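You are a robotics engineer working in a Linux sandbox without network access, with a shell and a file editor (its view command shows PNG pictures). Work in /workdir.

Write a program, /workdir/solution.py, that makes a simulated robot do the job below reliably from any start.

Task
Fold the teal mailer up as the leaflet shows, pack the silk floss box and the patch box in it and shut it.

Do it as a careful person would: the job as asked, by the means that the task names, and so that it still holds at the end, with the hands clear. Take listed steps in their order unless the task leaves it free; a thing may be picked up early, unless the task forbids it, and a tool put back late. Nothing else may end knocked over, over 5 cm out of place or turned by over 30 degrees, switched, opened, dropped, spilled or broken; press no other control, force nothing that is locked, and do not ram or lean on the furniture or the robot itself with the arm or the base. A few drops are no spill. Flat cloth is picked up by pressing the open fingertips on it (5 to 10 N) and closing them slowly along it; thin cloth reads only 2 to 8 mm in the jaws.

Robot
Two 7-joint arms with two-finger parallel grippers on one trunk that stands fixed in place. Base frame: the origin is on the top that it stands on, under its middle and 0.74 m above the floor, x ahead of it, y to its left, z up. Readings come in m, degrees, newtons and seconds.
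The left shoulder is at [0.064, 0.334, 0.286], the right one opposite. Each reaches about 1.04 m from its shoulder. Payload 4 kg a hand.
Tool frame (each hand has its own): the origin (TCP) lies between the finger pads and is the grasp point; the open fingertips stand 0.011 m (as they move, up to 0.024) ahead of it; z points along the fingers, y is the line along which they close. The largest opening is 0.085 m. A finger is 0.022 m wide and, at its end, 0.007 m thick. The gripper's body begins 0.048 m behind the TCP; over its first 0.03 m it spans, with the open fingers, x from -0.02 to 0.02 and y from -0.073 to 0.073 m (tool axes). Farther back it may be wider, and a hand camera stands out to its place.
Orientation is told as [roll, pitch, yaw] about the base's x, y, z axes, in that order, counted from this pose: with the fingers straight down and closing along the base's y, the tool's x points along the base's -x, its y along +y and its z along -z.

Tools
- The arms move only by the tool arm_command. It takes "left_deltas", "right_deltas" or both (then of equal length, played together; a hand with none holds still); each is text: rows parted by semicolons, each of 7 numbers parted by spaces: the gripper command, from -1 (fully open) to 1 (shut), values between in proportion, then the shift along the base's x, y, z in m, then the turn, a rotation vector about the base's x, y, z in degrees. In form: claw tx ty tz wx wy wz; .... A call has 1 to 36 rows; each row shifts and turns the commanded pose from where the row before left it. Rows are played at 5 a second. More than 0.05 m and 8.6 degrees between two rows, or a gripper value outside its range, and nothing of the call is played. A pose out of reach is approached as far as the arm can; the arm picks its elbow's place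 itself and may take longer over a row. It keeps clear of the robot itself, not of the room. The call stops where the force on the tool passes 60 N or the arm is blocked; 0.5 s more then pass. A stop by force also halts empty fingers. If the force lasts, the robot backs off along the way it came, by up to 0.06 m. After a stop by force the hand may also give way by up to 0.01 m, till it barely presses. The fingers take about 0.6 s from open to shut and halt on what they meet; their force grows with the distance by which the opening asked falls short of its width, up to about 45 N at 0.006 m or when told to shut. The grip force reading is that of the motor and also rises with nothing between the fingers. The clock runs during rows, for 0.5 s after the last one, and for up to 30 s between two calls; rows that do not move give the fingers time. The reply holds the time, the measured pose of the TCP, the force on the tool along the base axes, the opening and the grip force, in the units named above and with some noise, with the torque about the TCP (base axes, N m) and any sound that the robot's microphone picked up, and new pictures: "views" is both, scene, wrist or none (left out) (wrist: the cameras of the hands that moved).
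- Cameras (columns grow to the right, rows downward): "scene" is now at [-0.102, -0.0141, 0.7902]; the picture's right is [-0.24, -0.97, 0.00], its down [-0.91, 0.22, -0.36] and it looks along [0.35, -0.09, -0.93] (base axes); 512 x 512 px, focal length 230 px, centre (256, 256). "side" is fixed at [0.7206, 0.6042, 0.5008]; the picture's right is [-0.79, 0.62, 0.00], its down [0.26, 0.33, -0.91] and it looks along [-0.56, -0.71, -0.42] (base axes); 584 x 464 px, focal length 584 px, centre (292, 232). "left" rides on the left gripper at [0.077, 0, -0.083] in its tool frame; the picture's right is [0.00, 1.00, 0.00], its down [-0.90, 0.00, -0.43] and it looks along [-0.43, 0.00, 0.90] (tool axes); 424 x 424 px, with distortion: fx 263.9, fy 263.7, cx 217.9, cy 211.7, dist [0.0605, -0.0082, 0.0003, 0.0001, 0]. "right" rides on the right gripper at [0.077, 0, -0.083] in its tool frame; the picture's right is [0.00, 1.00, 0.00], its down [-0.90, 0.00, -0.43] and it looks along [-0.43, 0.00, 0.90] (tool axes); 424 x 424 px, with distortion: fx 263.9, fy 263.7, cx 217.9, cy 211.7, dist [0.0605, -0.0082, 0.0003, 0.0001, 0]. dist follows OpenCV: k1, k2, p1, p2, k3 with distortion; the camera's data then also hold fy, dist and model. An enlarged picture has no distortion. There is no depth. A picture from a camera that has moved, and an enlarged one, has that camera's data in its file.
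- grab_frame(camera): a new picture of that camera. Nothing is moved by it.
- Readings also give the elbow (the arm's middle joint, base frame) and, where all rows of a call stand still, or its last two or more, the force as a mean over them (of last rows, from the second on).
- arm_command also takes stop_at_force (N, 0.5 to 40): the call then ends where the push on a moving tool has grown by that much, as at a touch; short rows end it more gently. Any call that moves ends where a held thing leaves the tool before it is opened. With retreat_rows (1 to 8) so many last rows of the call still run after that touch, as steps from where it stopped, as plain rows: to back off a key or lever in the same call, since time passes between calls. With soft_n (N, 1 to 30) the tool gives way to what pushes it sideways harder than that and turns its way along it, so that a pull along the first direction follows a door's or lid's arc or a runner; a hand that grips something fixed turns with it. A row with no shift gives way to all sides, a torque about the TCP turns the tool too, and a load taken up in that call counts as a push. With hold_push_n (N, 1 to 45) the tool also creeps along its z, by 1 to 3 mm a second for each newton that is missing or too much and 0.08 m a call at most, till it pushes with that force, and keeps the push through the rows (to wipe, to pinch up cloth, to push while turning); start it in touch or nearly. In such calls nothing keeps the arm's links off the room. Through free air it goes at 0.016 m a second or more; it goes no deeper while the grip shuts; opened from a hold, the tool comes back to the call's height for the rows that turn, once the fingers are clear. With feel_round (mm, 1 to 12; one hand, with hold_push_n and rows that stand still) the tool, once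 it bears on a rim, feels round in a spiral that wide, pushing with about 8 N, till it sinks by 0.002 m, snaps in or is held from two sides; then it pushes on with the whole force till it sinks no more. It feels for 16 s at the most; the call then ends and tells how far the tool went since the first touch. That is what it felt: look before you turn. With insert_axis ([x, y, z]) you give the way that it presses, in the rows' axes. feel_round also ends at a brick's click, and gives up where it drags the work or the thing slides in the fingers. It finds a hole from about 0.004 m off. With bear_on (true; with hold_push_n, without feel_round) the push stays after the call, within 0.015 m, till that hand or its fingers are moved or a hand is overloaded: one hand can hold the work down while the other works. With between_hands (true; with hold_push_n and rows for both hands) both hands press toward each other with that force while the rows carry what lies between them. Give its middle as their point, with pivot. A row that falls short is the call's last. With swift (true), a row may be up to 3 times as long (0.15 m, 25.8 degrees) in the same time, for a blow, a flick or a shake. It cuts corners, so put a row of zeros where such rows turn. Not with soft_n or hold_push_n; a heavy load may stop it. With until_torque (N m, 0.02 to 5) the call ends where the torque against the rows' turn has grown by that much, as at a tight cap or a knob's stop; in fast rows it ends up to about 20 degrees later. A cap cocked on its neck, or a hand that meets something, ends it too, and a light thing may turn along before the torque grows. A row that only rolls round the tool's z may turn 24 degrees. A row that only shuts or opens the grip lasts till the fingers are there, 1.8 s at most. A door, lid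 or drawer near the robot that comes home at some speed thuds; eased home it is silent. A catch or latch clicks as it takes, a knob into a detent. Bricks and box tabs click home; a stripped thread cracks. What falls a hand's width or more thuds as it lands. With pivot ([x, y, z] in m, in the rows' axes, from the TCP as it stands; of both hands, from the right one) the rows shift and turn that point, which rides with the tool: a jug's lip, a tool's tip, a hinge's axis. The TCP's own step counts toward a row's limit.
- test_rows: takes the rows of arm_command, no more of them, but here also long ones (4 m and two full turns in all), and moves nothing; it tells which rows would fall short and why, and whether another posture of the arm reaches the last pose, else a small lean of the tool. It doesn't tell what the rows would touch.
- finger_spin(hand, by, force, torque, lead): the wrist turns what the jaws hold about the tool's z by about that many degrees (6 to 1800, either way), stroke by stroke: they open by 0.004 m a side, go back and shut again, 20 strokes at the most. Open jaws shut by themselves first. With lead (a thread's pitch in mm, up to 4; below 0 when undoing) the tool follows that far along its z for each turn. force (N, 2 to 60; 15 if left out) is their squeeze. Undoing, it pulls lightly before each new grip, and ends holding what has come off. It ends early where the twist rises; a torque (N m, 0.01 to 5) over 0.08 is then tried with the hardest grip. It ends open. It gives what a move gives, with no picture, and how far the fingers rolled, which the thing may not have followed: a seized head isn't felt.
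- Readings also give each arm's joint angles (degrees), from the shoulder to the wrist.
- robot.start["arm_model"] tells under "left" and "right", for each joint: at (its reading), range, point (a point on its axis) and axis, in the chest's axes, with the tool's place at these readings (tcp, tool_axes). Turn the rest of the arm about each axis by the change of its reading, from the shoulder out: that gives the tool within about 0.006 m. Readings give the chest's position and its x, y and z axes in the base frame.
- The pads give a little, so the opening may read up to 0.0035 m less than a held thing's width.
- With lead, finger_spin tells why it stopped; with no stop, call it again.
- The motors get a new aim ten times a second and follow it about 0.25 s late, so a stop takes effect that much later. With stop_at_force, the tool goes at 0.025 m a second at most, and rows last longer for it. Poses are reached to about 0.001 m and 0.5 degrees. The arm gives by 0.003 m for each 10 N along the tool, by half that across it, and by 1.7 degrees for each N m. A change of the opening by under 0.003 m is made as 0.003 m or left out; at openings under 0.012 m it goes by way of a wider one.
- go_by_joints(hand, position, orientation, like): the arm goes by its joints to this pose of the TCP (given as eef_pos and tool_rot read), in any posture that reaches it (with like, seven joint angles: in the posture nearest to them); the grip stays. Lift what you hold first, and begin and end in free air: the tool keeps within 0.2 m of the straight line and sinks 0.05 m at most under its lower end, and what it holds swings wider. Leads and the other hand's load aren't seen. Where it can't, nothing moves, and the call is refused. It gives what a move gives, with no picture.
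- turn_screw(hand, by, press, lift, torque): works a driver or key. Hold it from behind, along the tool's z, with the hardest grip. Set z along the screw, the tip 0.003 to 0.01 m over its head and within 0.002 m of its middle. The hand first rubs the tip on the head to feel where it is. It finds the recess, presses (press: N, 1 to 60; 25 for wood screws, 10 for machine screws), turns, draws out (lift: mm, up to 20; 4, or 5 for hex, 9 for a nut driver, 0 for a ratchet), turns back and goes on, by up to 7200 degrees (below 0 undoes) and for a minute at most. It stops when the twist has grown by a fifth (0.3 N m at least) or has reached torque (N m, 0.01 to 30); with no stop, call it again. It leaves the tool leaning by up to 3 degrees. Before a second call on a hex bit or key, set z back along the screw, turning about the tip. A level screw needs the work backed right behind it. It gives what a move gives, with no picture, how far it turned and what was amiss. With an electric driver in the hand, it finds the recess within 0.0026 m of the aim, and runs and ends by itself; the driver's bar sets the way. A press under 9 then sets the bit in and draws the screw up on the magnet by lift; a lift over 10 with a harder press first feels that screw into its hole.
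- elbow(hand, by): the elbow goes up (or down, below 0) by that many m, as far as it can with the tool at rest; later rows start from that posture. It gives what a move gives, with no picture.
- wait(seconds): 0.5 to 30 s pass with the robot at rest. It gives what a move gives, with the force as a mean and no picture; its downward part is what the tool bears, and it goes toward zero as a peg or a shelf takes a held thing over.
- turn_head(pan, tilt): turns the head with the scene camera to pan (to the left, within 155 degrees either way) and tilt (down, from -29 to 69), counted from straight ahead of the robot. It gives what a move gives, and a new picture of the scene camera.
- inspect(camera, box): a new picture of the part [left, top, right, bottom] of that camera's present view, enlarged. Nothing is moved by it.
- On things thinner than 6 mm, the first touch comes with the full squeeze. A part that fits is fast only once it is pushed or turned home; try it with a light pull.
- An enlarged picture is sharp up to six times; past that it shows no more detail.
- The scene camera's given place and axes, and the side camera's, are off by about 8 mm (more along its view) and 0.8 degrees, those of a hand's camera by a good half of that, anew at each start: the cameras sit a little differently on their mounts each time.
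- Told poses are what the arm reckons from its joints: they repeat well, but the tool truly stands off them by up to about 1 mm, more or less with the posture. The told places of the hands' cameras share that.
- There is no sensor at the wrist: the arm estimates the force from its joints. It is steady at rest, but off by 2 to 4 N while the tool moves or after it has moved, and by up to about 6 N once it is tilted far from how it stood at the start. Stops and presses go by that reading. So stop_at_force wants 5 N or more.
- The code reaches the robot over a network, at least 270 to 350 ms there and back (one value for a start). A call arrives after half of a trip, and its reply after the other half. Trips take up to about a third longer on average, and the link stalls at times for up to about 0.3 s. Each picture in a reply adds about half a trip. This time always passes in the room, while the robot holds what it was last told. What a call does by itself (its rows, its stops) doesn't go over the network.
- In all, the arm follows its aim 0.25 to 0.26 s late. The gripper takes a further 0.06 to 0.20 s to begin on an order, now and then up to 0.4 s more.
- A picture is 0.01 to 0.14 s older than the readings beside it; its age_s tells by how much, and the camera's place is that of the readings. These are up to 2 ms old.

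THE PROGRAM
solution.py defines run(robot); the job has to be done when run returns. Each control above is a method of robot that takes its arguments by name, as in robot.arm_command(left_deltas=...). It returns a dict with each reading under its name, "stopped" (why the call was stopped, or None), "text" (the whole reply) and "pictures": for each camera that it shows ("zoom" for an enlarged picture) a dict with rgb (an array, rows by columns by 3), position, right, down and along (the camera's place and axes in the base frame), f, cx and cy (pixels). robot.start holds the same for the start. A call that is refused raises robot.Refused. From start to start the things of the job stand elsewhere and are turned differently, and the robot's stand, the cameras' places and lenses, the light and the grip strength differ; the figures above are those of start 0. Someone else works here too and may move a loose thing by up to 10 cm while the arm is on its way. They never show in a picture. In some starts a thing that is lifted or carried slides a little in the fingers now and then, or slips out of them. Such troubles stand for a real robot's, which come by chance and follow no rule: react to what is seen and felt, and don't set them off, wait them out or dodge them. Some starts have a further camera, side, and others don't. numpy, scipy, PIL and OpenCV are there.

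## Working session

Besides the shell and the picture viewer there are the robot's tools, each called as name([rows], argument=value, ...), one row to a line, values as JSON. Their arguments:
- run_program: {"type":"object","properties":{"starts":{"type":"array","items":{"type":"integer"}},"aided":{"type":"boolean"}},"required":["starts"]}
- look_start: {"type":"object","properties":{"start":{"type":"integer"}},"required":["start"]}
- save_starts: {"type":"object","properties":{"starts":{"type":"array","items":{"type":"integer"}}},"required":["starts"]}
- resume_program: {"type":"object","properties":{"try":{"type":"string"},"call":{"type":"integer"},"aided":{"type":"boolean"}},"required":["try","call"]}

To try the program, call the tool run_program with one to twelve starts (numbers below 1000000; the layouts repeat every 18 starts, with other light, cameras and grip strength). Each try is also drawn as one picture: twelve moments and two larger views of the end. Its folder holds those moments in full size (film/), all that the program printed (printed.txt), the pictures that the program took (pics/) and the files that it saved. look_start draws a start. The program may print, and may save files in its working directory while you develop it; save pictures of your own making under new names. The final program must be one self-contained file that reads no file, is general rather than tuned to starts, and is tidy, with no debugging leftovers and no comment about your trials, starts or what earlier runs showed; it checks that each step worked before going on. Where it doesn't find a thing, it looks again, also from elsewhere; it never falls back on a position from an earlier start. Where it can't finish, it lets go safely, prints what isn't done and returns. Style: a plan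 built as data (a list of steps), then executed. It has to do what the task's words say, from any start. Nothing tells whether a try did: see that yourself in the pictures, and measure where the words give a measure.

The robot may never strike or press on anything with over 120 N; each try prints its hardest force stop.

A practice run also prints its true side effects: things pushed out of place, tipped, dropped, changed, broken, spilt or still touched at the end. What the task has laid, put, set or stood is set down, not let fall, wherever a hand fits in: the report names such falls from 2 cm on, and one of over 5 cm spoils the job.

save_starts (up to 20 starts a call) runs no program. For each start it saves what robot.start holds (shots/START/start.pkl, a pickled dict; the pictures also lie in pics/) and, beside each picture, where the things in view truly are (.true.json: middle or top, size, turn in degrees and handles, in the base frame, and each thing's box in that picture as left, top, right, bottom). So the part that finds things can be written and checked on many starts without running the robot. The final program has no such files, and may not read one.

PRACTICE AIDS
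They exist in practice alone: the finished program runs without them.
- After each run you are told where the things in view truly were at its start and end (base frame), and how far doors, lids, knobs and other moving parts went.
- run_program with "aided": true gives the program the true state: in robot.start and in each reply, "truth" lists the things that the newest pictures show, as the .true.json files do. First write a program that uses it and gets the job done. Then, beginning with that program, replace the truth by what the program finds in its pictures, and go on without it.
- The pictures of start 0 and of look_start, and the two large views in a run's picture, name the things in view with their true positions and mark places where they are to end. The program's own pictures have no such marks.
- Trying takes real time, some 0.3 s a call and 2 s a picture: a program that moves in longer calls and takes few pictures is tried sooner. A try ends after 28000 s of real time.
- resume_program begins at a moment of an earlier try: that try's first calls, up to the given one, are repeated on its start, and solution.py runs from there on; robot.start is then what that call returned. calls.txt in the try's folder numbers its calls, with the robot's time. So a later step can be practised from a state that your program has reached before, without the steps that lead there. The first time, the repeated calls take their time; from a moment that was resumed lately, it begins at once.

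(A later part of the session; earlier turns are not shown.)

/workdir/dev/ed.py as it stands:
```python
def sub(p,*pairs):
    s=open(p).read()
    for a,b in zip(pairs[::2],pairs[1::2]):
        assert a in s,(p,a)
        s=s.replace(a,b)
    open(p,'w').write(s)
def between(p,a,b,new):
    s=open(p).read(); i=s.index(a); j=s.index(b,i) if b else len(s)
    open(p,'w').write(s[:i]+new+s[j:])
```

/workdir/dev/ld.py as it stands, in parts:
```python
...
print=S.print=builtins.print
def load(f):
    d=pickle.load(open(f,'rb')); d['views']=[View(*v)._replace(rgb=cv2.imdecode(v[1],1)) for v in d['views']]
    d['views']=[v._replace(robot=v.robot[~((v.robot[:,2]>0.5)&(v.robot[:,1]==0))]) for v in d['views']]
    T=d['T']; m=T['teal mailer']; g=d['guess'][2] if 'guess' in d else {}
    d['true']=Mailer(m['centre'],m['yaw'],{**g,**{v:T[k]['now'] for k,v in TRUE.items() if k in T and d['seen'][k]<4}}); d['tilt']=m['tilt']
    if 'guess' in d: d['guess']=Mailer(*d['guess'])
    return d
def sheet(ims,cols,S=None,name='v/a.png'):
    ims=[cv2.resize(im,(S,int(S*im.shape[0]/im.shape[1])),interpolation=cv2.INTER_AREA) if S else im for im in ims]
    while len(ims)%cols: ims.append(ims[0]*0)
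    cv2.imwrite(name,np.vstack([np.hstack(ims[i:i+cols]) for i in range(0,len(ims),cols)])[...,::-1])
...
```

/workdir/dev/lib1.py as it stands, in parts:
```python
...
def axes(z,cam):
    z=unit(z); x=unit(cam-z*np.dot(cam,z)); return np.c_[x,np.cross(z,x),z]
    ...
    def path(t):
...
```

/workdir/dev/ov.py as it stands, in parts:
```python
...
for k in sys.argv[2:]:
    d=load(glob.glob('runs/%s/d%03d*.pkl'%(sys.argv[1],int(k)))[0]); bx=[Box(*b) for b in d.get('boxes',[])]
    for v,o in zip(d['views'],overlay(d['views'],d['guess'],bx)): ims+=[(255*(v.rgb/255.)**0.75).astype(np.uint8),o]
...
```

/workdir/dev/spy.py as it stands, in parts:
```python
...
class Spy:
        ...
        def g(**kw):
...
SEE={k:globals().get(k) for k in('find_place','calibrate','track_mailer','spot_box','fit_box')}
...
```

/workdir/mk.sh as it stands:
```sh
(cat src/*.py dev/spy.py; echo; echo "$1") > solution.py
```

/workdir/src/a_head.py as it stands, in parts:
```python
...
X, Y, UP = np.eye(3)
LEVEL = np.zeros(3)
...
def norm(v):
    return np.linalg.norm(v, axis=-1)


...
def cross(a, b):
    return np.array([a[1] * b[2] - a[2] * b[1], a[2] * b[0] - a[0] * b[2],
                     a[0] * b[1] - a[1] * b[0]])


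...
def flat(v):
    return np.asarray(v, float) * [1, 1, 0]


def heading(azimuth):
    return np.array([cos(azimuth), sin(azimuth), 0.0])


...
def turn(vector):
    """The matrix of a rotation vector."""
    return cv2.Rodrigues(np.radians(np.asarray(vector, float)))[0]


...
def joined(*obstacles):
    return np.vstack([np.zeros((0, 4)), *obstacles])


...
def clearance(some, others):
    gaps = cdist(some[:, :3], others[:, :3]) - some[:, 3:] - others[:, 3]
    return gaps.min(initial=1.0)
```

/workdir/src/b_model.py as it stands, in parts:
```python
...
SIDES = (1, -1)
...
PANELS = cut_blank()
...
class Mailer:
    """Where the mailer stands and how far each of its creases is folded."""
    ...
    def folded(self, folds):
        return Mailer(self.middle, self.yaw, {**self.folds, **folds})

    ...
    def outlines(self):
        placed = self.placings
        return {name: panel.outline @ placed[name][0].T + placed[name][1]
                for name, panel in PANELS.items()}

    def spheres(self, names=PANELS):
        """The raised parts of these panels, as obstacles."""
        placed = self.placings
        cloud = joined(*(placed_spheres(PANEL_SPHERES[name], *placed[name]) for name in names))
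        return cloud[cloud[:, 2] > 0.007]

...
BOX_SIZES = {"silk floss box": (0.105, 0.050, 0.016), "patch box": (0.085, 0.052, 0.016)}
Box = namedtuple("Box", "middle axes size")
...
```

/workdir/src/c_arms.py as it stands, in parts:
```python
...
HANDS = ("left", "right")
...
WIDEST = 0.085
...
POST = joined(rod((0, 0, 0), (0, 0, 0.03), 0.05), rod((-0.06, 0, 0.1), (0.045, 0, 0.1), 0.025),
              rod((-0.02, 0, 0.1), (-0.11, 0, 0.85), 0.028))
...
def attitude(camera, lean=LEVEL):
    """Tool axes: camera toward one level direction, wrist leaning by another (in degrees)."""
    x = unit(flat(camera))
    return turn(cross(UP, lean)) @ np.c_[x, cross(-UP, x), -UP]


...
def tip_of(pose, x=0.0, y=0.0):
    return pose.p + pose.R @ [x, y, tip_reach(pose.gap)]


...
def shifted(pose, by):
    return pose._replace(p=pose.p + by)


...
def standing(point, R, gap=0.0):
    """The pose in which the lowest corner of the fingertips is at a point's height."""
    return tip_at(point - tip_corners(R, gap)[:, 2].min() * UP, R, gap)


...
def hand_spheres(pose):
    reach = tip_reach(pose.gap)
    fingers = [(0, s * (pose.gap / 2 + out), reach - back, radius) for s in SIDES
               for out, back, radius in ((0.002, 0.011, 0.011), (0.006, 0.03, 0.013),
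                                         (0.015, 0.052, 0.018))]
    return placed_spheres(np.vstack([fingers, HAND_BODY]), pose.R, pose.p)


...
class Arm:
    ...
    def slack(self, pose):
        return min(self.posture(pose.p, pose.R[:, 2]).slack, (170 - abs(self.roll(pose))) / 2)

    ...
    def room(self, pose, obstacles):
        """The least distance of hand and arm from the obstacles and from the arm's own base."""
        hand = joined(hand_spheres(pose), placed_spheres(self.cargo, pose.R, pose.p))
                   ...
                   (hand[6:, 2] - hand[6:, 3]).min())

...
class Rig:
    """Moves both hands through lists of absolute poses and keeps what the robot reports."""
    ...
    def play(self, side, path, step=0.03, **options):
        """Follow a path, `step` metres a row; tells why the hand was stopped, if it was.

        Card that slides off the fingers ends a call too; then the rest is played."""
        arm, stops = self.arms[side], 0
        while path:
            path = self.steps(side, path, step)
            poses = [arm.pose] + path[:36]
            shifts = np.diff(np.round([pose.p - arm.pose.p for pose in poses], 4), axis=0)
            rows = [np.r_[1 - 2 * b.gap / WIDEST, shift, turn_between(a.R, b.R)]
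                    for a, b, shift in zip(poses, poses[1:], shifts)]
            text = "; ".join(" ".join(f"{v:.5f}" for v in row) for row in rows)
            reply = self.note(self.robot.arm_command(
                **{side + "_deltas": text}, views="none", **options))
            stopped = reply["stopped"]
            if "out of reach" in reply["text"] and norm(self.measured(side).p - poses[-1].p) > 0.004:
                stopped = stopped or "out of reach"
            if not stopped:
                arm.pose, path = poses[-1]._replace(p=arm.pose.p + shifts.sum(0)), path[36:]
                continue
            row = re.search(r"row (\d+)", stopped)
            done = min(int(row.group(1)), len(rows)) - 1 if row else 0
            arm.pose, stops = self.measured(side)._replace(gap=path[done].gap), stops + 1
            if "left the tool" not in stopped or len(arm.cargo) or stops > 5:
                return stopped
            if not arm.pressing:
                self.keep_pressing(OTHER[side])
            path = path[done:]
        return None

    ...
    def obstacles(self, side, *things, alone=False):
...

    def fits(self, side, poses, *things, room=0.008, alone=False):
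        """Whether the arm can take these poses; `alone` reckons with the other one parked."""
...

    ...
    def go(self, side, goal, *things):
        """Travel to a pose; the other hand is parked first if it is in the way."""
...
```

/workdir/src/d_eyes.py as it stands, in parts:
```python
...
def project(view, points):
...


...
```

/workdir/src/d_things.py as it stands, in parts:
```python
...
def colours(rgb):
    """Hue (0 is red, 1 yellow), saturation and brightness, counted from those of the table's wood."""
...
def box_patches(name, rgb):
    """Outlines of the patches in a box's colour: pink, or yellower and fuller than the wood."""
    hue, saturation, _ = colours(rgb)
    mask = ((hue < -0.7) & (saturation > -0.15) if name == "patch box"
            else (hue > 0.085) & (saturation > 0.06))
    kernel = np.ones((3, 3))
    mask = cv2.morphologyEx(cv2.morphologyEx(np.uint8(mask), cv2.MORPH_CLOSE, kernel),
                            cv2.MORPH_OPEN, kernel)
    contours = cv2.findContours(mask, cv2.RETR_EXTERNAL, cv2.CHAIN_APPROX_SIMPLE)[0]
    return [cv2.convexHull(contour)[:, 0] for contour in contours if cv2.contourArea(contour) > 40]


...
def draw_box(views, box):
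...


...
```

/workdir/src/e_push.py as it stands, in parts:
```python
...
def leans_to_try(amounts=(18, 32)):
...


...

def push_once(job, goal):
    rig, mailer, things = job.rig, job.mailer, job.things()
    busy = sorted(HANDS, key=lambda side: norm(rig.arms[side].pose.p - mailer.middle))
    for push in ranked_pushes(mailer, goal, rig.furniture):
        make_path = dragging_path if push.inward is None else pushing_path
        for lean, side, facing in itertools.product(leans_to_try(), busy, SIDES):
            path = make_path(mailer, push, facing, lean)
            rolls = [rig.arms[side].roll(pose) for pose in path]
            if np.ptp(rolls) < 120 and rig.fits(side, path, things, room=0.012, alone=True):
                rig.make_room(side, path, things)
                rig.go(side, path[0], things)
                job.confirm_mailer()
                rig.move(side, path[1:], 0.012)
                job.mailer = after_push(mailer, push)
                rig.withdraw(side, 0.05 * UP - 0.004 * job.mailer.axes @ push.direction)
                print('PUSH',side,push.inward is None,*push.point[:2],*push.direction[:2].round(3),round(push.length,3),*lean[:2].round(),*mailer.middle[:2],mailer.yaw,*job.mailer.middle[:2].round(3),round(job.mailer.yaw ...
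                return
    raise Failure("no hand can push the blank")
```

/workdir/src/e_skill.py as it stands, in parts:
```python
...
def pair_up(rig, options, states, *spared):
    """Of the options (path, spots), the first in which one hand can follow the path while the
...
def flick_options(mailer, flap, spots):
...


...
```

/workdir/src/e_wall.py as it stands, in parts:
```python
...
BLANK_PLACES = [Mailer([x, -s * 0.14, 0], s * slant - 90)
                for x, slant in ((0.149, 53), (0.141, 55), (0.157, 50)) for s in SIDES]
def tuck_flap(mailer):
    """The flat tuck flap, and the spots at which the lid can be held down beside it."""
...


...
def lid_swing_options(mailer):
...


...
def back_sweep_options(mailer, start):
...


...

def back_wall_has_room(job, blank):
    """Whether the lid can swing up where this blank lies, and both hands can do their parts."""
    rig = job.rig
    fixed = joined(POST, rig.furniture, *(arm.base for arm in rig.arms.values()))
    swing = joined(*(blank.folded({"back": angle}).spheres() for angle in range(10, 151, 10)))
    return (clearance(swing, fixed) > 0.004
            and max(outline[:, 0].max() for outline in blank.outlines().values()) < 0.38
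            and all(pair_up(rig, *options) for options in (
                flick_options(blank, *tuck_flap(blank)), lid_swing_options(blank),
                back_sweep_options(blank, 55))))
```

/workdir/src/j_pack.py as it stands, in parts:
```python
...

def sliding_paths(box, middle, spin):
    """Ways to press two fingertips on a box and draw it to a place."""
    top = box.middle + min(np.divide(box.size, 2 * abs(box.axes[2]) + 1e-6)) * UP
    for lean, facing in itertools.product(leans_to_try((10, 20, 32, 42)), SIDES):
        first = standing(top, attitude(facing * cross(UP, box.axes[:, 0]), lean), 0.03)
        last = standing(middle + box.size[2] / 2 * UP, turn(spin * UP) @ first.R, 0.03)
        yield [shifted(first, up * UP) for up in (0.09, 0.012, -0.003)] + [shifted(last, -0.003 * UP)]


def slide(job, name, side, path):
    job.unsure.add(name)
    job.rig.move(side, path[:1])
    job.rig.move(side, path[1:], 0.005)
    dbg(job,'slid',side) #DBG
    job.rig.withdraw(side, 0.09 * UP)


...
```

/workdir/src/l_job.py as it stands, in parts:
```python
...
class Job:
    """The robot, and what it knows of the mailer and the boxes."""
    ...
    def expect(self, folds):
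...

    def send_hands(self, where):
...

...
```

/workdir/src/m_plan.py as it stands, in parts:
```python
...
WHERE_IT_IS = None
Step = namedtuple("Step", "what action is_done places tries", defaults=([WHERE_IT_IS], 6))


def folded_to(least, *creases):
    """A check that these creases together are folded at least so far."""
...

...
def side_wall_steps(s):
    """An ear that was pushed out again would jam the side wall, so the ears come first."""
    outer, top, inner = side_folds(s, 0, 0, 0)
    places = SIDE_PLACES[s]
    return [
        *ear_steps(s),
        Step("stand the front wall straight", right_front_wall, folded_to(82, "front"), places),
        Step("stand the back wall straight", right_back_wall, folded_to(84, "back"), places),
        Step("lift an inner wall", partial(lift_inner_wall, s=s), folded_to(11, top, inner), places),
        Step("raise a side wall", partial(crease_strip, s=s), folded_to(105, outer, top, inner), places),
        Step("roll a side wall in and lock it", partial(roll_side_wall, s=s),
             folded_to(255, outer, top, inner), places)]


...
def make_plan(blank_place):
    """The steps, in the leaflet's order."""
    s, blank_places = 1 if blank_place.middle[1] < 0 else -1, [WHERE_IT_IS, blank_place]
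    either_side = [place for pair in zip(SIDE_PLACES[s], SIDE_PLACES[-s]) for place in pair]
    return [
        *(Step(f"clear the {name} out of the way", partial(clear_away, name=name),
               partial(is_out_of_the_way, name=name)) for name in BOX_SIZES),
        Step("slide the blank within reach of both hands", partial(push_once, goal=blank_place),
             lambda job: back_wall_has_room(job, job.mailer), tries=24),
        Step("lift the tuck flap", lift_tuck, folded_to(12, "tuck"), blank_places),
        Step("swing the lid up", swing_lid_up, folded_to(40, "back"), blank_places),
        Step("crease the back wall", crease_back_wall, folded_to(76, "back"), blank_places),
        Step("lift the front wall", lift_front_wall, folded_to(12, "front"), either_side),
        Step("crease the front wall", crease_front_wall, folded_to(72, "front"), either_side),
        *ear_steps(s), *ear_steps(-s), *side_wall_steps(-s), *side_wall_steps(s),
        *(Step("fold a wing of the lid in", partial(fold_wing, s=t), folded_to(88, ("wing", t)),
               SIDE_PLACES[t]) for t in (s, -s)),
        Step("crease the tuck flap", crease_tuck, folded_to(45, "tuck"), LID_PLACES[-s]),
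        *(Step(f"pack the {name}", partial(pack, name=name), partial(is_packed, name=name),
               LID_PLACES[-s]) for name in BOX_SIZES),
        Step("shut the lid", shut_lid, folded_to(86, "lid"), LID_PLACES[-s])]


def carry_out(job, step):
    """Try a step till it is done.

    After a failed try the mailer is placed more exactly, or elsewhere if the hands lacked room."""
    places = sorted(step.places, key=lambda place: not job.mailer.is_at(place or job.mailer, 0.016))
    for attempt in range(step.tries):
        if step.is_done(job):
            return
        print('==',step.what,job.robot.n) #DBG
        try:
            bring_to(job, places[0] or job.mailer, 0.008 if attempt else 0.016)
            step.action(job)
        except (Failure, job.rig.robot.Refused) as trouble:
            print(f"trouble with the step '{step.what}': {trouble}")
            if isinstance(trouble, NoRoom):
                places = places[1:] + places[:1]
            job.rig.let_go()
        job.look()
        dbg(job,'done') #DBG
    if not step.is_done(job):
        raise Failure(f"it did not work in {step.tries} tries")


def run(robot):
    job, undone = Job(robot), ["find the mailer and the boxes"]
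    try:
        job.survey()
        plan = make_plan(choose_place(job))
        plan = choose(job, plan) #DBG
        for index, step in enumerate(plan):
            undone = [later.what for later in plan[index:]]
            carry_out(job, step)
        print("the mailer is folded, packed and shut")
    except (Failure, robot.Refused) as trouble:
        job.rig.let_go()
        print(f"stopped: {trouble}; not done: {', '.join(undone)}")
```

View /workdir/v/a.png

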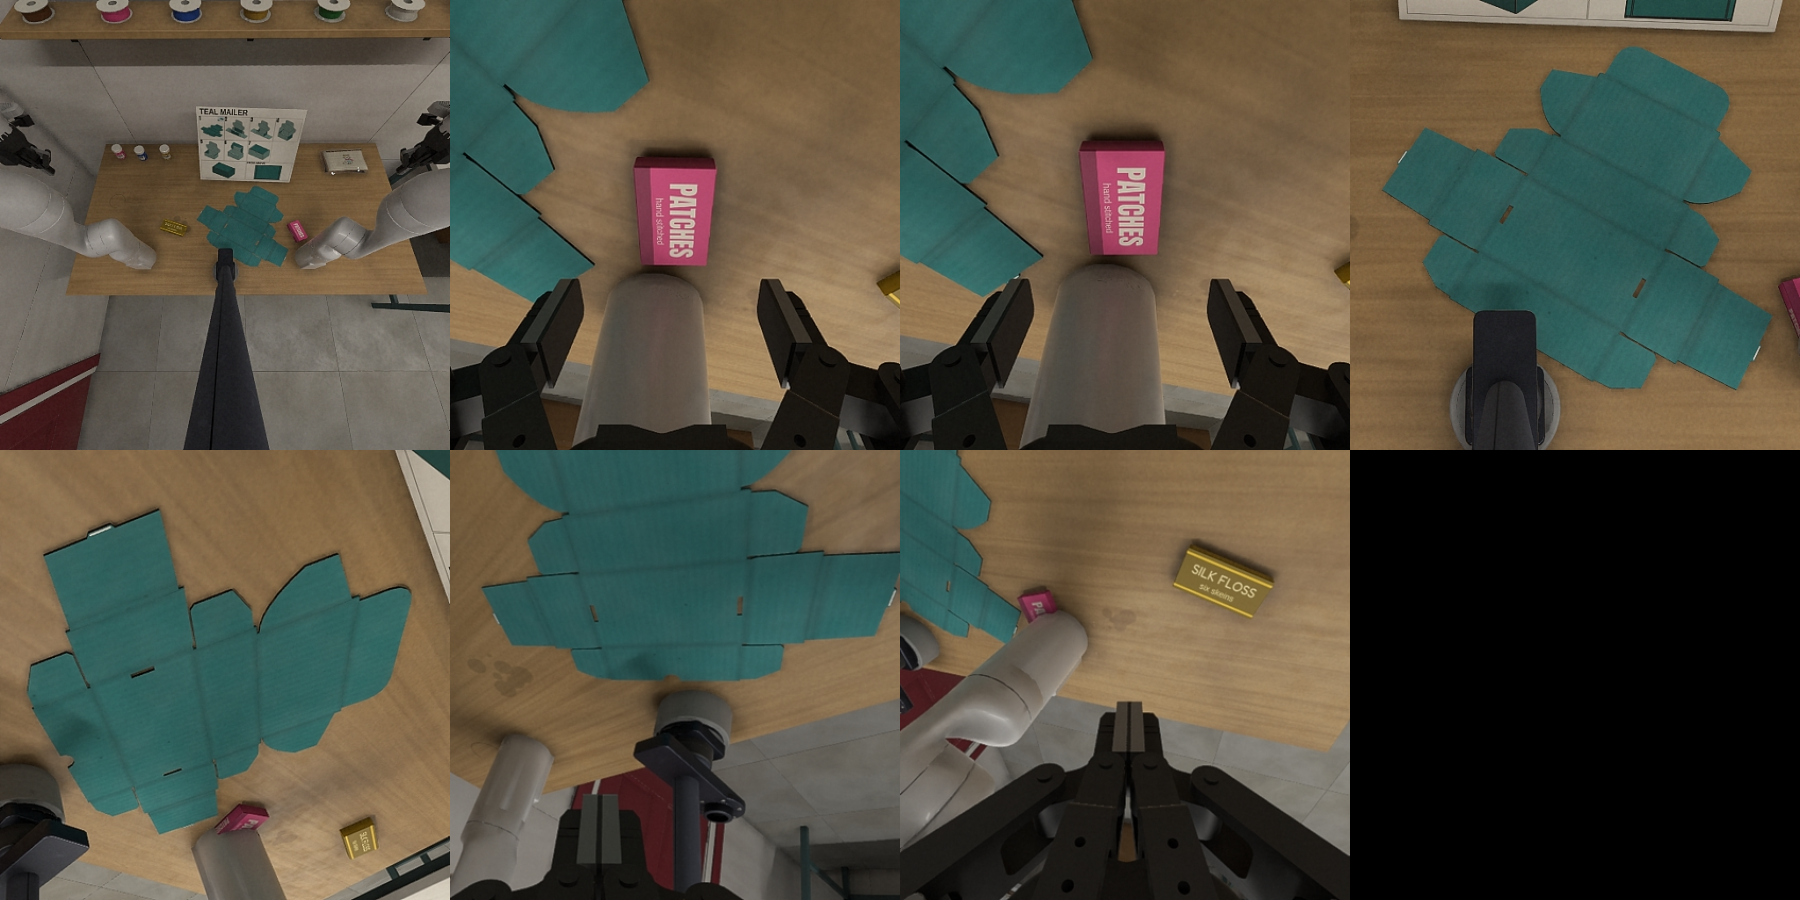

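```bash
cd /workdir && cat > dev/t9.py <<'E'
from ld import *
import types
run=sys.argv[1]
start=pickle.load(open('shots/0/start.pkl','rb'))
rig=Rig(types.SimpleNamespace(start=start)); rig.table_outline,rig.furniture=pickle.load(open('runs/%s/table.pkl'%run,'rb'))
job=types.SimpleNamespace(rig=rig)
def parts(blank):
    fixed=joined(POST,rig.furniture,*(arm.base for arm in rig.arms.values()))
    swing=joined(*(blank.folded({"back":a}).spheres() for a in range(10,151,10)))
    return round(clearance(swing,fixed),4),round(max(o[:,0].max() for o in blank.outlines().values()),3),[bool(pair_up(rig,*o)) for o in (flick_options(blank,*tuck_flap(blank)),lid_swing_options(blank),back_sweep_options(blank,55))]
if __name__=='__main__':
    f=rig.furniture[rig.furniture[:,2]<0.01]; print(f[:,:2].round(2).T)
    for b in BLANK_PLACES: print(b.middle,b.yaw,parts(b))
    for f in sorted(glob.glob('runs/%s/d*track.pkl'%run))[-6:]:
        d=load(f); g=d['guess']; print(g.middle,round(g.yaw),parts(g),parts(Mailer(g.middle,g.yaw)))
E
python3 dev/t9.py 096_start41; python3 - <<'E'
import sys; sys.path.insert(0,'dev')
from ld import *
import pickle
d=load(glob.glob('runs/096_start41/d001*.pkl')[0]); v=d['views'][0]; im=cv2.resize(v.rgb,None,fx=1,fy=1)
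o,f=pickle.load(open('runs/096_start41/table.pkl','rb'))
for p in f[f[:,2]<0.01]: cv2.circle(im,tuple(project(v,p[:3]-[0.02,0,0]).astype(int).tolist()),2,(255,0,0),-1)
sheet([im],1,700)
E
```

```text
[[ 0.5   0.52  0.52  0.52  0.51  0.51  0.51  0.44  0.43  0.43  0.52  0.43  0.43  0.43  0.42  0.42  0.42  0.42  0.42  0.42  0.42  0.42  0.42  0.42  0.47  0.51]
 [-0.34 -0.32 -0.28 -0.26 -0.24 -0.22 -0.2  -0.02 -0.    0.02  0.14  0.16  0.18  0.2   0.22  0.24  0.26  0.28  0.3   0.32  0.34  0.36  0.38  0.4   0.42  0.44]]
[ 0.149 -0.14   0.   ] -37 (np.float64(0.021), np.float64(0.347), [True, True, True])
[0.149 0.14  0.   ] -143 (np.float64(0.021), np.float64(0.347), [True, True, True])
[ 0.141 -0.14   0.   ] -35 (np.float64(0.013), np.float64(0.337), [True, True, True])
[0.141 0.14  0.   ] -145 (np.float64(0.013), np.float64(0.337), [True, True, True])
[ 0.157 -0.14   0.   ] -40 (np.float64(0.0297), np.float64(0.359), [True, True, True])
[0.157 0.14  0.   ] -140 (np.float64(0.0297), np.float64(0.359), [True, True, True])
[ 0.141  -0.1393  0.    ] -37 (np.float64(-0.0466), np.float64(0.339), [True, True, True]) (np.float64(0.0145), np.float64(0.339), [True, True, True])
[ 0.1516 -0.1402  0.    ] -36 (np.float64(-0.0453), np.float64(0.349), [True, True, True]) (np.float64(0.0223), np.float64(0.349), [True, True, True])
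[ 0.143  -0.1453  0.    ] -36 (np.float64(-0.047), np.float64(0.341), [True, True, True]) (np.float64(0.0192), np.float64(0.341), [True, True, True])
[ 0.1539 -0.1401  0.    ] -35 (np.float64(-0.0442), np.float64(0.35), [True, True, True]) (np.float64(0.0237), np.float64(0.35), [True, True, True])
[ 0.1444 -0.1434  0.    ] -36 (np.float64(-0.0467), np.float64(0.342), [True, True, True]) (np.float64(0.0189), np.float64(0.342), [True, True, True])
[ 0.1491 -0.1427  0.    ] -38 (np.float64(-0.0448), np.float64(0.349), [True, True, True]) (np.float64(0.0235), np.float64(0.349), [True, True, True])
```

```bash
cd /workdir && python3 - <<'E'
import sys; sys.path.insert(0,'dev')
from ed import *
sub('src/e_wall.py','''def back_wall_has_room(job, blank):
    """Whether the lid can swing up where this blank lies, and both hands can do their parts."""
    rig = job.rig
''','''def back_wall_has_room(job, place):
    """Whether the lid can swing up with the blank at a place, and both hands can do their parts."""
    rig, blank = job.rig, Mailer(place.middle, place.yaw)
''')
sub('src/e_push.py','''def push_once(job, goal):
    rig, mailer, things = job.rig, job.mailer, job.things()
''','''def push_once(job, goal):
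    """Slide the blank nearer to a place; at most its lid has been lifted yet."""
    job.expect({name: 0.0 for name in PANELS if name not in ("back", "lid", "tuck")})
    rig, mailer, things = job.rig, job.mailer, job.things()
''')
P='src/m_plan.py'
sub(P,'''Step = namedtuple("Step", "what action is_done places tries", defaults=([WHERE_IT_IS], 6))
''','''Step = namedtuple("Step", "what action is_done places tries needs", defaults=([WHERE_IT_IS], 6, None))


def stages(*steps):
    """Steps that build on each other; one that turns out undone is done again before the next."""
    return itertools.accumulate(steps, lambda before, step: step._replace(needs=before))
''',
'''        Step("lift an inner wall", partial(lift_inner_wall, s=s), folded_to(11, top, inner), places),
        Step("raise a side wall", partial(crease_strip, s=s), folded_to(105, outer, top, inner), places),
        Step("roll a side wall in and lock it", partial(roll_side_wall, s=s),
             folded_to(255, outer, top, inner), places)]
''','''        *stages(
            Step("lift an inner wall", partial(lift_inner_wall, s=s), folded_to(11, top, inner), places),
            Step("raise a side wall", partial(crease_strip, s=s), folded_to(105, outer, top, inner),
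                 places),
            Step("roll a side wall in and lock it", partial(roll_side_wall, s=s),
                 folded_to(255, outer, top, inner), places))]
''',
'''        Step("lift the tuck flap", lift_tuck, folded_to(12, "tuck"), blank_places),
        Step("swing the lid up", swing_lid_up, folded_to(40, "back"), blank_places),
        Step("crease the back wall", crease_back_wall, folded_to(76, "back"), blank_places),
        Step("lift the front wall", lift_front_wall, folded_to(12, "front"), either_side),
        Step("crease the front wall", crease_front_wall, folded_to(72, "front"), either_side),
''','''        *stages(Step("lift the tuck flap", lift_tuck, folded_to(12, "tuck"), blank_places),
                Step("swing the lid up", swing_lid_up, folded_to(40, "back"), blank_places),
                Step("crease the back wall", crease_back_wall, folded_to(76, "back"), blank_places)),
        *stages(Step("lift the front wall", lift_front_wall, folded_to(12, "front"), either_side),
                Step("crease the front wall", crease_front_wall, folded_to(72, "front"), either_side)),
''',
'''            return
        print('==',''','''            return
        if step.needs:
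            carry_out(job, step.needs)
        print('==',''',
'''not done: {', '.join(undone)}''','''not done: {', '.join(dict.fromkeys(undone))}''')
between('src/j_pack.py','def sliding_paths(','def slide(','''def sliding_paths(box, middle, spin):
    """Ways to press the fingertips on a box, in its middle or at an end, and draw it to a place."""
    top = box.middle + min(np.divide(box.size, 2 * abs(box.axes[2]) + 1e-6)) * UP
    to_end = (box.size[0] / 2 - 0.008) * box.axes[:, 0]
    for (off, gap), lean, facing in itertools.product(
            ((LEVEL, 0.03), (to_end, 0), (-to_end, 0)), leans_to_try((10, 20, 32, 42)), SIDES):
        first = standing(top + off, attitude(facing * cross(UP, box.axes[:, 0]), lean), gap)
        last = standing(middle + turn(spin * UP) @ flat(off) + box.size[2] / 2 * UP,
                        turn(spin * UP) @ first.R, gap)
        yield [shifted(first, up * UP) for up in (0.09, 0.012, -0.003)] + [shifted(last, -0.003 * UP)]


''')
E
sh mk.sh ""; cat > dev/t10.py <<'E'
from ld import *
run=sys.argv[1]; ims=[]
keep=[]
E0=S.Evidence
class E(E0):
    def __init__(s,*a): E0.__init__(s,*a); keep.append(s)
S.Evidence=E
for k in sys.argv[2:]:
    d=load(glob.glob('runs/%s/d%03d*.pkl'%(run,int(k)))[0]); t=d['T'][d['name']]; b=Box(np.array(t['centre']),turn(t['yaw']*UP),BOX_SIZES[d['name']])
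    keep.clear(); f,o=SEE['fit_box'](d['name'],d['views'],b,[0,1,5]); print(k,f.middle-b.middle,o)
    for e,dr in zip(keep,draw_box(d['views'],f)):
        im=np.dstack([dr,e.seen,e.seen]); im[e.hidden>0]//=2; im[e.hidden>0,2]+=90
        c=project(e.view,b.middle).astype(int); r=int(e.view.f*0.09/norm(b.middle-e.view.position))
        cut=lambda a: cv2.getRectSubPix(a,(2*r,2*r),tuple(c.tolist()))
        if 0<c.min() and c.max()<len(im): ims+=[cut((255*(e.view.rgb/255.)**0.7).astype(np.uint8)),cut(im)]
sheet(ims,6,220)
E
python3 dev/t10.py 096_start48 9 10 12 16 6
```

```text
9 [-0.0028 -0.0002  0.    ] 0.7555719878818149
10 [-0.002  -0.0063  0.    ] 0.48613520879364436
12 [-0.0022 -0.0072  0.    ] 0.5158043763663257
16 [-0.0002 -0.0072  0.    ] 0.8249077256222599
6 [-0.0076 -0.0033  0.    ] 0.9712579720925869
```

View /workdir/v/a.png

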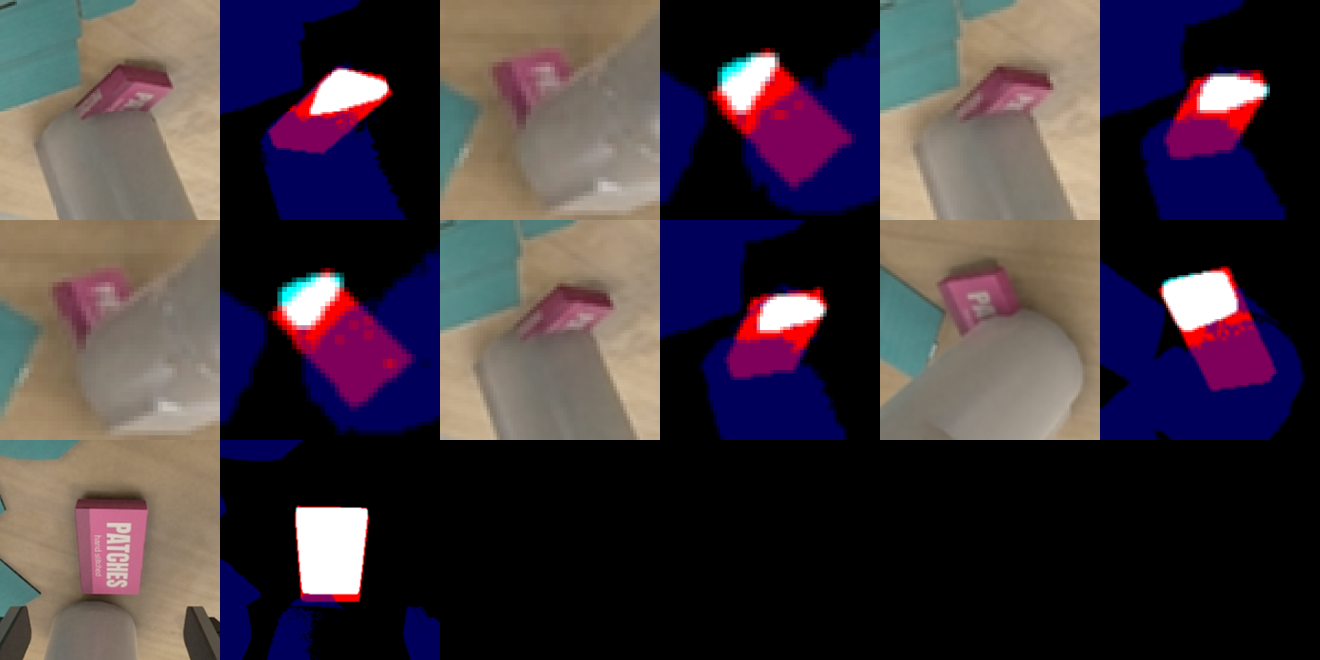

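```bash
cd /workdir && cat > dev/t11.py <<'E'
from ld import *
import random
def patches_h(lo):
    def box_patches(name, rgb):
        hue, saturation, _ = colours(rgb)
        kernel = np.ones((3, 3))
        mask = ((hue < lo) & (saturation > -0.15) if name == "patch box" else (hue > 0.085) & (saturation > 0.06))
        mask = cv2.morphologyEx(cv2.morphologyEx(np.uint8(mask), cv2.MORPH_CLOSE, kernel), cv2.MORPH_OPEN, kernel)
        contours = cv2.findContours(mask, cv2.RETR_EXTERNAL, cv2.CHAIN_APPROX_SIMPLE)[0]
        out=[cv2.convexHull(contour)[:, 0] for contour in contours if cv2.contourArea(contour) > 40]
        if name=="patch box": out=[p for p in out if np.median(hue[cv2.fillConvexPoly(0*mask,p,1)>0])<-0.7]
        return out
    return box_patches
fs=sorted(glob.glob('runs/08[78]*/d*box.pkl')+glob.glob('runs/096*/d*box.pkl'))
D=[]
for f in fs:
    d=load(f)
    if d['name']=='patch box' and d['seen'].get('patch box',9)==0 and d['T']['patch box']['tilt'] in(0,180): D.append((f,d))
print(len(D))
for lo in (-0.7,-0.55,-0.42):
    S.box_patches=patches_h(lo); E=[];O=[];miss=[]
    for f,d in D:
        t=d['T']['patch box']; b=Box(np.array(t['centre']),turn(t['yaw']*UP),BOX_SIZES['patch box'])
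        g,o=SEE['fit_box']('patch box',d['views'],b,[0,1,5]); E.append(norm(g.middle-b.middle)*1e3); O.append(o)
        if o<0.88: miss.append((f[9:-8],round(o,2)))
    print(lo,'err',np.percentile(E,[50,90,100]).round(1),'overlap',np.percentile(O,[50,10]).round(3),miss)
E
python3 dev/t11.py 2>&1 | sed 's/np.float64//g' | cut -c1-700
```

```text
108
-0.7 err [ 1.8  4.7 18.5] overlap [0.98  0.905] [('start21/d003', (0.74)), ('start28/d004', (0.79)), ('start32/d003', (0.8)), ('start32/d011', (0.85)), ('start48/d009', (0.76)), ('start48/d010', (0.49)), ('start48/d011', (0.5)), ('start48/d012', (0.52)), ('start48/d014', (0.63)), ('start48/d016', (0.82))]
-0.55 err [1.7 3.7 9.6] overlap [0.99  0.952] [('start21/d003', (0.79)), ('start48/d010', (0.84)), ('start48/d011', (0.78)), ('start48/d012', (0.86)), ('start48/d014', (0.88)), ('start48/d016', (0.88))]
-0.42 err [ 1.6  3.7 79.5] overlap [0.994 0.97 ] [('start21/d003', (0.82)), ('start48/d010', (0.09)), ('start48/d011', (0.84)), ('start48/d012', (0.08))]
```

```bash
cd /workdir && sed -i 's/(hue < -0.7) & (saturation > -0.15)/(hue < -0.57) \& (saturation > -0.15)/' src/d_things.py && sh mk.sh "" && cat > dev/t12.py <<'E'
from ld import *
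S.print=lambda *a:None
S.fit_box=SEE['fit_box']
fs=sorted(glob.glob('runs/08[78]*/d*box.pkl')+glob.glob('runs/09[4-9]*/d*box.pkl'))
E={n:[] for n in BOX_SIZES}
for f in fs[int(sys.argv[1])::2]:
    d=load(f); n=d['name']; t=d['T'].get(n)
    b=SEE['spot_box'](n,d['views'],d['guess'],d['support'])
    fresh=t and d['seen'][n]<len(d['views'])
    if b and t:
        e=norm(b.middle-t['centre'])*1e3; E[n].append(e)
        if e>8: print(f[5:-8],n[0],len(d['views']),'err',round(e),'fresh',fresh)
    elif fresh: print(f[5:-8],n[0],len(d['views']),'missed',t['centre'])
for n in E: print(n,len(E[n]),np.percentile(E[n],[50,90,100]).round(1))
E
export OMP_NUM_THREADS=1; (python3 dev/t12.py 0 > v/o0.txt & python3 dev/t12.py 1 > v/o1.txt; wait); cat v/o0.txt v/o1.txt
```

```text
087_start21/d003 p 3 missed [0.143, -0.681, 0.008]
088_start22/d007 p 3 missed [0.18, 0.478, 0.008]
088_start24/d007 s 3 err 22 fresh True
088_start27/d007 s 3 err 9 fresh True
088_start29/d007 s 3 missed [0.176, 0.56, 0.008]
088_start30/d010 p 3 missed [0.181, 0.48, 0.008]
088_start34/d007 s 3 missed [0.18, 0.559, 0.008]
088_start35/d047 p 3 missed [0.33, -0.387, 0.008]
095_start29/d002 s 3 err 11 fresh True
silk floss box 51 [ 2.3  6.4 22.1]
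patch box 70 [1.5 3.4 5.8]
087_start2/d007 s 3 missed [0.179, -0.559, 0.008]
088_start28/d002 s 3 missed [0.138, -0.595, 0.008]
088_start29/d008 s 3 err 12 fresh True
088_start30/d011 p 3 err 10 fresh True
088_start31/d005 s 3 missed [0.192, -0.47, 0.008]
094_start22/d002 p 1 missed [0.18, 0.478, 0.008]
095_start29/d001 s 1 missed [0.176, 0.56, 0.008]
096_start48/d011 p 3 missed [0.089, -0.308, 0.008]
096_start48/d013 p 1 missed [0.089, -0.308, 0.008]
096_start48/d015 p 1 missed [0.089, -0.308, 0.008]
silk floss box 55 [ 1.9  4.7 11.9]
patch box 63 [1.8 3.2 9.9]
```

```bash
cd /workdir && sh mk.sh "RANGE[1]=3"
```

```text
(no output)
```

resume_program(try="runs/096_start48", call=57, aided=true)

```text
start 48: the program ran to its end; ended at 399 s after 91 calls; force stops 0; side effects: none; picture: runs/097_start48/film.png
truly, at the start (base frame, m): teal mailer middle [0.161, -0.068, 0.002], turned -121.0 degrees; silk floss box middle [0.189, 0.223, 0.008], turned -108.0 degrees; teal mailer inside top [0.164, -0.07, 0.003], turned -121.0 degrees; patch box middle [0.171, -0.306, 0.008], turned -159.0 degrees; mailer leaflet middle [0.521, -0.097, 0.133], turned -93.0 degrees; teal mailer left lid wing middle [0.337, -0.065, 0.002], turned to 0.0 degrees (shut 90.0, open 0.0); teal mailer left back ear middle [0.276, -0.02, 0.002], turned to 0.0 degrees (shut 90.0, open 0.0); teal mailer left inner wall middle [0.25, 0.082, 0.002], turned to -0.0 degrees (shut 90.0, open 0.0); ribbon reel middle [0.59, -0.271, 0.531], turned -96.0 degrees; teal mailer left wall top middle [0.234, 0.056, 0.002], turned to -0.0 degrees (shut 90.0, open 0.0); teal mailer left outer wall middle [0.218, 0.028, 0.002], turned to -0.0 degrees (shut 90.0, open 0.0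); teal mailer lid middle [0.29, -0.145, 0.002], turned to -0.0 degrees (shut 90.0, open 0.0); carded pouch middle [0.531, -0.582, 0.026], turned -87.0 degrees; teal mailer back wall middle [0.226, -0.107, 0.002], turned to -0.0 degrees (shut 90.0, open 0.0); teal mailer tuck flap middle [0.351, -0.181, 0.002], turned to -0.0 degrees (shut 90.0, open 0.0); carded pouch middle [0.531, -0.581, 0.009], turned -91.0 degrees
truly, at the end (base frame, m): teal mailer middle [0.161, -0.068, 0.002], turned -121.0 degrees; silk floss box middle [0.176, -0.563, 0.008], turned -107.0 degrees; teal mailer inside top [0.164, -0.07, 0.003], turned -121.0 degrees; patch box middle [0.089, -0.308, 0.008], turned -165.0 degrees; teal mailer right lid wing middle [0.243, -0.224, 0.002], turned to 0.0 degrees (shut 90.0, open 0.0); teal mailer lid middle [0.29, -0.145, 0.002], turned to -0.0 degrees (shut 90.0, open 0.0); teal mailer tuck flap middle [0.351, -0.181, 0.002], turned to -0.0 degrees (shut 90.0, open 0.0); teal mailer back wall middle [0.226, -0.107, 0.002], turned to -0.0 degrees (shut 90.0, open 0.0); teal mailer right back ear middle [0.173, -0.192, 0.002], turned to 0.0 degrees (shut 90.0, open 0.0); teal mailer left inner wall middle [0.25, 0.082, 0.002], turned to -0.0 degrees (shut 90.0, open 0.0); teal mailer left wall top middle [0.234, 0.056, 0.002], turned to -0.0 degrees (shut 90.0, open 0.0); teal mailer left lid wing middle [0.337, -0.065, 0.002], turned to 0.0 degrees (shut 90.0, open 0.0); mailer leaflet middle [0.521, -0.097, 0.133], turned -93.0 degrees; teal mailer right outer wall middle [0.103, -0.164, 0.002], turned to -0.0 degrees (shut 90.0, open 0.0); teal mailer left outer wall middle [0.218, 0.028, 0.002], turned to -0.0 degrees (shut 90.0, open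 0.0); teal mailer left back ear middle [0.276, -0.02, 0.002], turned to 0.0 degrees (shut 90.0, open 0.0)
truly, parts that move: teal mailer left lid wing turns from 90 (shut) to 0 (open) degrees: 0 at the start, 0 to 0 on the way, 0 at the end; teal mailer left back ear turns from 90 (shut) to 0 (open) degrees: 0 at the start, 0 to 0 on the way, 0 at the end; teal mailer left inner wall turns from 90 (shut) to 0 (open) degrees: -0 at the start, -0 to -0 on the way, -0 at the end; teal mailer left wall top turns from 90 (shut) to 0 (open) degrees: -0 at the start, -0 to -0 on the way, -0 at the end; teal mailer left outer wall turns from 90 (shut) to 0 (open) degrees: -0 at the start, -0 to -0 on the way, -0 at the end; teal mailer lid turns from 90 (shut) to 0 (open) degrees: -0 at the start, -0 to -0 on the way, -0 at the end; teal mailer back wall turns from 90 (shut) to 0 (open) degrees: -0 at the start, -0 to -0 on the way, -0 at the end; teal mailer tuck flap turns from 90 (shut) to 0 (open) degrees: -0 at the start, -0 to -0 on the way, -0 at the end
```

```bash
cd /workdir && sed 's/np.float64//g;s/array//g' runs/097_start48/log.txt | tr -s ' ' | grep -v "ELBOW\|RAISED\|UNTW" | cut -c1-150 | head -50
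```

```text
cal 7 err [0.4 0.8] 0.3 [-0.7 -2.2 -4. 0.35 0.09 -0.08] [ 3.9 -2. -8.1 -0.4 -0.23 0.07] [-0.8 2.5 -5.4 0.02 -0.02 0.43]
 fits silk floss box [(([ 0.175, -0.561, 0.008]), (1.0), (0.81))]
 box 1 s 3 (([ 0.175, -0.561, 0.008]), (([-0.7, 1.7, 0. ]), (-4.3), 0))
 fits patch box [(([ 0.092, -0.313, 0.008]), (1.0), (0.82))]
 box 2 p 3 (([ 0.092, -0.313, 0.008]), (([ 3.1, -4.6, 0. ]), (10.1), 0))
[28 221s] surveyed: | [ 0.161 -0.067] -121 err [0.4 0.8] 0.3 
== clear the patch box out of the way 28
 ! 30 ["left hand out of reach, approached as far as the arm can: row 14 (row 14: the arm would meet the robot's body; short by 0.025 m and 1.0 degree
trouble with the step 'clear the patch box out of the way': the left hand was stopped: out of reach
[39 254s] done: | [ 0.161 -0.067] -121 err [0.3 0.9] 0.3 
== clear the patch box out of the way 39
 ! 41 ["left hand out of reach, approached as far as the arm can: row 14 (row 14: the arm would meet the robot's body; short by 0.024 m and 1.0 degree
trouble with the step 'clear the patch box out of the way': the left hand was stopped: out of reach
[49 282s] done: | [ 0.161 -0.067] -121 err [0.4 0.9] 0.2 
== clear the patch box out of the way 49
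 ! 51 ["left hand out of reach, approached as far as the arm can: row 14 (row 14: the arm would meet the robot's body; short by 0.024 m and 1.0 degree
trouble with the step 'clear the patch box out of the way': the left hand was stopped: out of reach
[59 309s] done: | [ 0.162 -0.067] -121 err [0.6 0.8] 0.3 
== clear the patch box out of the way 59
 ! 61 ["left hand out of reach, approached as far as the arm can: row 14 (row 14: the arm would meet the robot's body; short by 0.024 m and 1.0 degree
trouble with the step 'clear the patch box out of the way': the left hand was stopped: out of reach
[70 338s] done: | [ 0.161 -0.067] -121 err [0.4 1. ] 0.2 
== clear the patch box out of the way 70
 ! 72 ["left hand out of reach, approached as far as the arm can: row 14 (row 14: the arm would meet the robot's body; short by 0.022 m and 1.0 degree
trouble with the step 'clear the patch box out of the way': the left hand was stopped: out of reach
[80 366s] done: | [ 0.161 -0.067] -121 err [0.5 1. ] 0.2 
== clear the patch box out of the way 80
 ! 82 ["left hand out of reach, approached as far as the arm can: row 14 (row 14: the arm would meet the robot's body; short by 0.022 m and 1.0 degree
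trouble with the step 'clear the patch box out of the way': the left hand was stopped: out of reach
[91 397s] done: | [ 0.161 -0.067] -121 err [0.5 0.9] 0.2 
stopped: it did not work in 6 tries; not done: clear the patch box out of the way, slide the blank within reach of both hands
```

```bash
cd /workdir && cat > dev/t13.py <<'E'
from t9 import *
box=Box(np.array([0.092,-0.313,0.008]),turn(25*UP),BOX_SIZES['patch box'])
out=[]
for i,path in enumerate(sliding_paths(box,box.middle+0.05*heading(30),0)):
    for side in HANDS:
        arm=rig.arms[side]; ob=rig.obstacles(side,alone=True)
        if min(arm.slack(p) for p in path)>2:
            body=min(clearance(hand_spheres(p)[2:],joined(ob,arm.base)) for p in path)
            out.append((i,side,round(min(arm.room(p,ob) for p in path),4),round(body,4),path[0].R[:,2].round(2),path[0].R[:,0].round(1),tip_of(path[2]).round(3)))
ok=[o for o in out if o[2]>0.003]
print(len(ok)); 
for o in ok[:2]+sorted(ok,key=lambda o:-o[2])[:6]: print(*o)
E
python3 dev/t13.py 097_start48; grep -m1 -n "out of reach" runs/097_start48/log.txt; sed -n '29,32p' runs/097_start48/calls.txt
```

```text
14
89 left 0.0072 0.0072 [-0.53  0.   -0.85] [ 0.4 -0.9 -0.2] [ 0.123 -0.298  0.018]
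90 left 0.009 0.009 [-0.37 -0.37 -0.85] [-0.5  0.9 -0.2] [ 0.123 -0.298  0.017]
104 left 0.0133 0.0133 [-0.47 -0.47 -0.74] [-0.5  0.8 -0.2] [ 0.123 -0.298  0.018]
104 right 0.0133 0.0133 [-0.47 -0.47 -0.74] [-0.5  0.8 -0.2] [ 0.123 -0.298  0.018]
105 left 0.0133 0.0165 [-0.47 -0.47 -0.74] [ 0.5 -0.8  0.2] [ 0.123 -0.298  0.018]
105 right 0.0133 0.0165 [-0.47 -0.47 -0.74] [ 0.5 -0.8  0.2] [ 0.123 -0.298  0.018]
102 right 0.0129 0.0129 [-0.67  0.   -0.74] [-0.3  0.9  0.3] [ 0.123 -0.298  0.019]
103 left 0.0129 0.0161 [-0.67  0.   -0.74] [ 0.3 -0.9 -0.3] [ 0.123 -0.298  0.019]
14:   ! 30 ["left hand out of reach, approached as far as the arm can: row 14 (row 14: the arm would meet the robot's body; short by 0.025 m and 1.0 degrees)"]
29 77.5 s inspect
30 85.2 s arm_command
31 90.8 s arm_command
32 91.2 s inspect
```

```bash
cd /workdir && cat > /tmp/extra.py <<'E'
def run(robot):
    job=Job(robot); rig=job.rig; job.send_hands('parked')
    axis=flat(rig.arms['right'].shoulder); out=heading(30)
    for side in HANDS:
        arm=rig.arms[side]
        for lean,cam,gap in ((42,90,0),(55,90,0),(42,-90,0),(42,0,0),(42,0,0.075),(55,0,0.075),(68,0,0.075),(68,0,0)):
            R=attitude(heading(30+cam),lean*out)
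            far=standing(axis+0.16*out+0.03*UP,R,gap)
            if not rig.fits(side,[far],alone=True): print(side,lean,cam,'nofit',round(arm.slack(far))); continue
            try: rig.go(side,far)
            except Failure as e: print(side,lean,cam,e); continue
            c=1-2*gap/WIDEST
            rows=[[c,0,0,-0.014,0,0,0]]+[[c,*(-0.01*out),0,0,0]]*11
            t=job.robot.test_rows(**{side+'_deltas':'; '.join(' '.join('%.4f'%v for v in r) for r in rows)})['text']
            m=re.search(r'row (\d+)',t)
            print(side,lean,cam,gap,m and 0.16-0.01*(int(m.group(1))-1),t[:110].replace('\n',' '))
        rig.go(side,arm.parked)
E
sh mk.sh "$(cat /tmp/extra.py)"
```

```text
(no output)
```

resume_program(try="runs/096_start48", call=57, aided=true)

```text
start 48: the program ran to its end; ended at 229 s after 34 calls; force stops 0; side effects: none; picture: runs/098_start48/film.png
truly, at the start (base frame, m): teal mailer middle [0.161, -0.068, 0.002], turned -121.0 degrees; silk floss box middle [0.189, 0.223, 0.008], turned -108.0 degrees; teal mailer inside top [0.164, -0.07, 0.003], turned -121.0 degrees; patch box middle [0.171, -0.306, 0.008], turned -159.0 degrees; mailer leaflet middle [0.521, -0.097, 0.133], turned -93.0 degrees; teal mailer left lid wing middle [0.337, -0.065, 0.002], turned to 0.0 degrees (shut 90.0, open 0.0); teal mailer left back ear middle [0.276, -0.02, 0.002], turned to 0.0 degrees (shut 90.0, open 0.0); teal mailer left inner wall middle [0.25, 0.082, 0.002], turned to -0.0 degrees (shut 90.0, open 0.0); ribbon reel middle [0.59, -0.271, 0.531], turned -96.0 degrees; teal mailer left wall top middle [0.234, 0.056, 0.002], turned to -0.0 degrees (shut 90.0, open 0.0); teal mailer left outer wall middle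 [0.218, 0.028, 0.002], turned to -0.0 degrees (shut 90.0, open 0.0); teal mailer lid middle [0.29, -0.145, 0.002], turned to -0.0 degrees (shut 90.0, open 0.0); carded pouch middle [0.531, -0.582, 0.026], turned -87.0 degrees; teal mailer back wall middle [0.226, -0.107, 0.002], turned to -0.0 degrees (shut 90.0, open 0.0); teal mailer tuck flap middle [0.351, -0.181, 0.002], turned to -0.0 degrees (shut 90.0, open 0.0); carded pouch middle [0.531, -0.581, 0.009], turned -91.0 degrees
truly, at the end (base frame, m): teal mailer middle [0.161, -0.068, 0.002], turned -121.0 degrees; silk floss box middle [0.176, -0.563, 0.008], turned -107.0 degrees; teal mailer inside top [0.164, -0.07, 0.003], turned -121.0 degrees; patch box middle [0.089, -0.308, 0.008], turned -165.0 degrees; carded pouch middle [0.531, -0.582, 0.026], turned -87.0 degrees; ribbon reel middle [0.59, 0.482, 0.531], turned -86.0 degrees; ribbon reel middle [0.59, -0.455, 0.531], turned -91.0 degrees; carded pouch middle [0.531, -0.581, 0.009], turned -91.0 degrees; bead pot middle [0.577, 0.52, 0.031], turned -85.0 degrees; sequin pot middle [0.568, 0.41, 0.031], turned -104.0 degrees; teal mailer right lid wing middle [0.243, -0.224, 0.002], turned to 0.0 degrees (shut 90.0, open 0.0)
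truly, parts that move: teal mailer left lid wing turns from 90 (shut) to 0 (open) degrees: 0 at the start, 0 to 0 on the way, 0 at the end; teal mailer left back ear turns from 90 (shut) to 0 (open) degrees: 0 at the start, 0 to 0 on the way, 0 at the end; teal mailer left inner wall turns from 90 (shut) to 0 (open) degrees: -0 at the start, -0 to -0 on the way, -0 at the end; teal mailer left wall top turns from 90 (shut) to 0 (open) degrees: -0 at the start, -0 to -0 on the way, -0 at the end; teal mailer left outer wall turns from 90 (shut) to 0 (open) degrees: -0 at the start, -0 to -0 on the way, -0 at the end; teal mailer lid turns from 90 (shut) to 0 (open) degrees: -0 at the start, -0 to -0 on the way, -0 at the end; teal mailer back wall turns from 90 (shut) to 0 (open) degrees: -0 at the start, -0 to -0 on the way, -0 at the end; teal mailer tuck flap turns from 90 (shut) to 0 (open) degrees: -0 at the start, -0 to -0 on the way, -0 at the end
```

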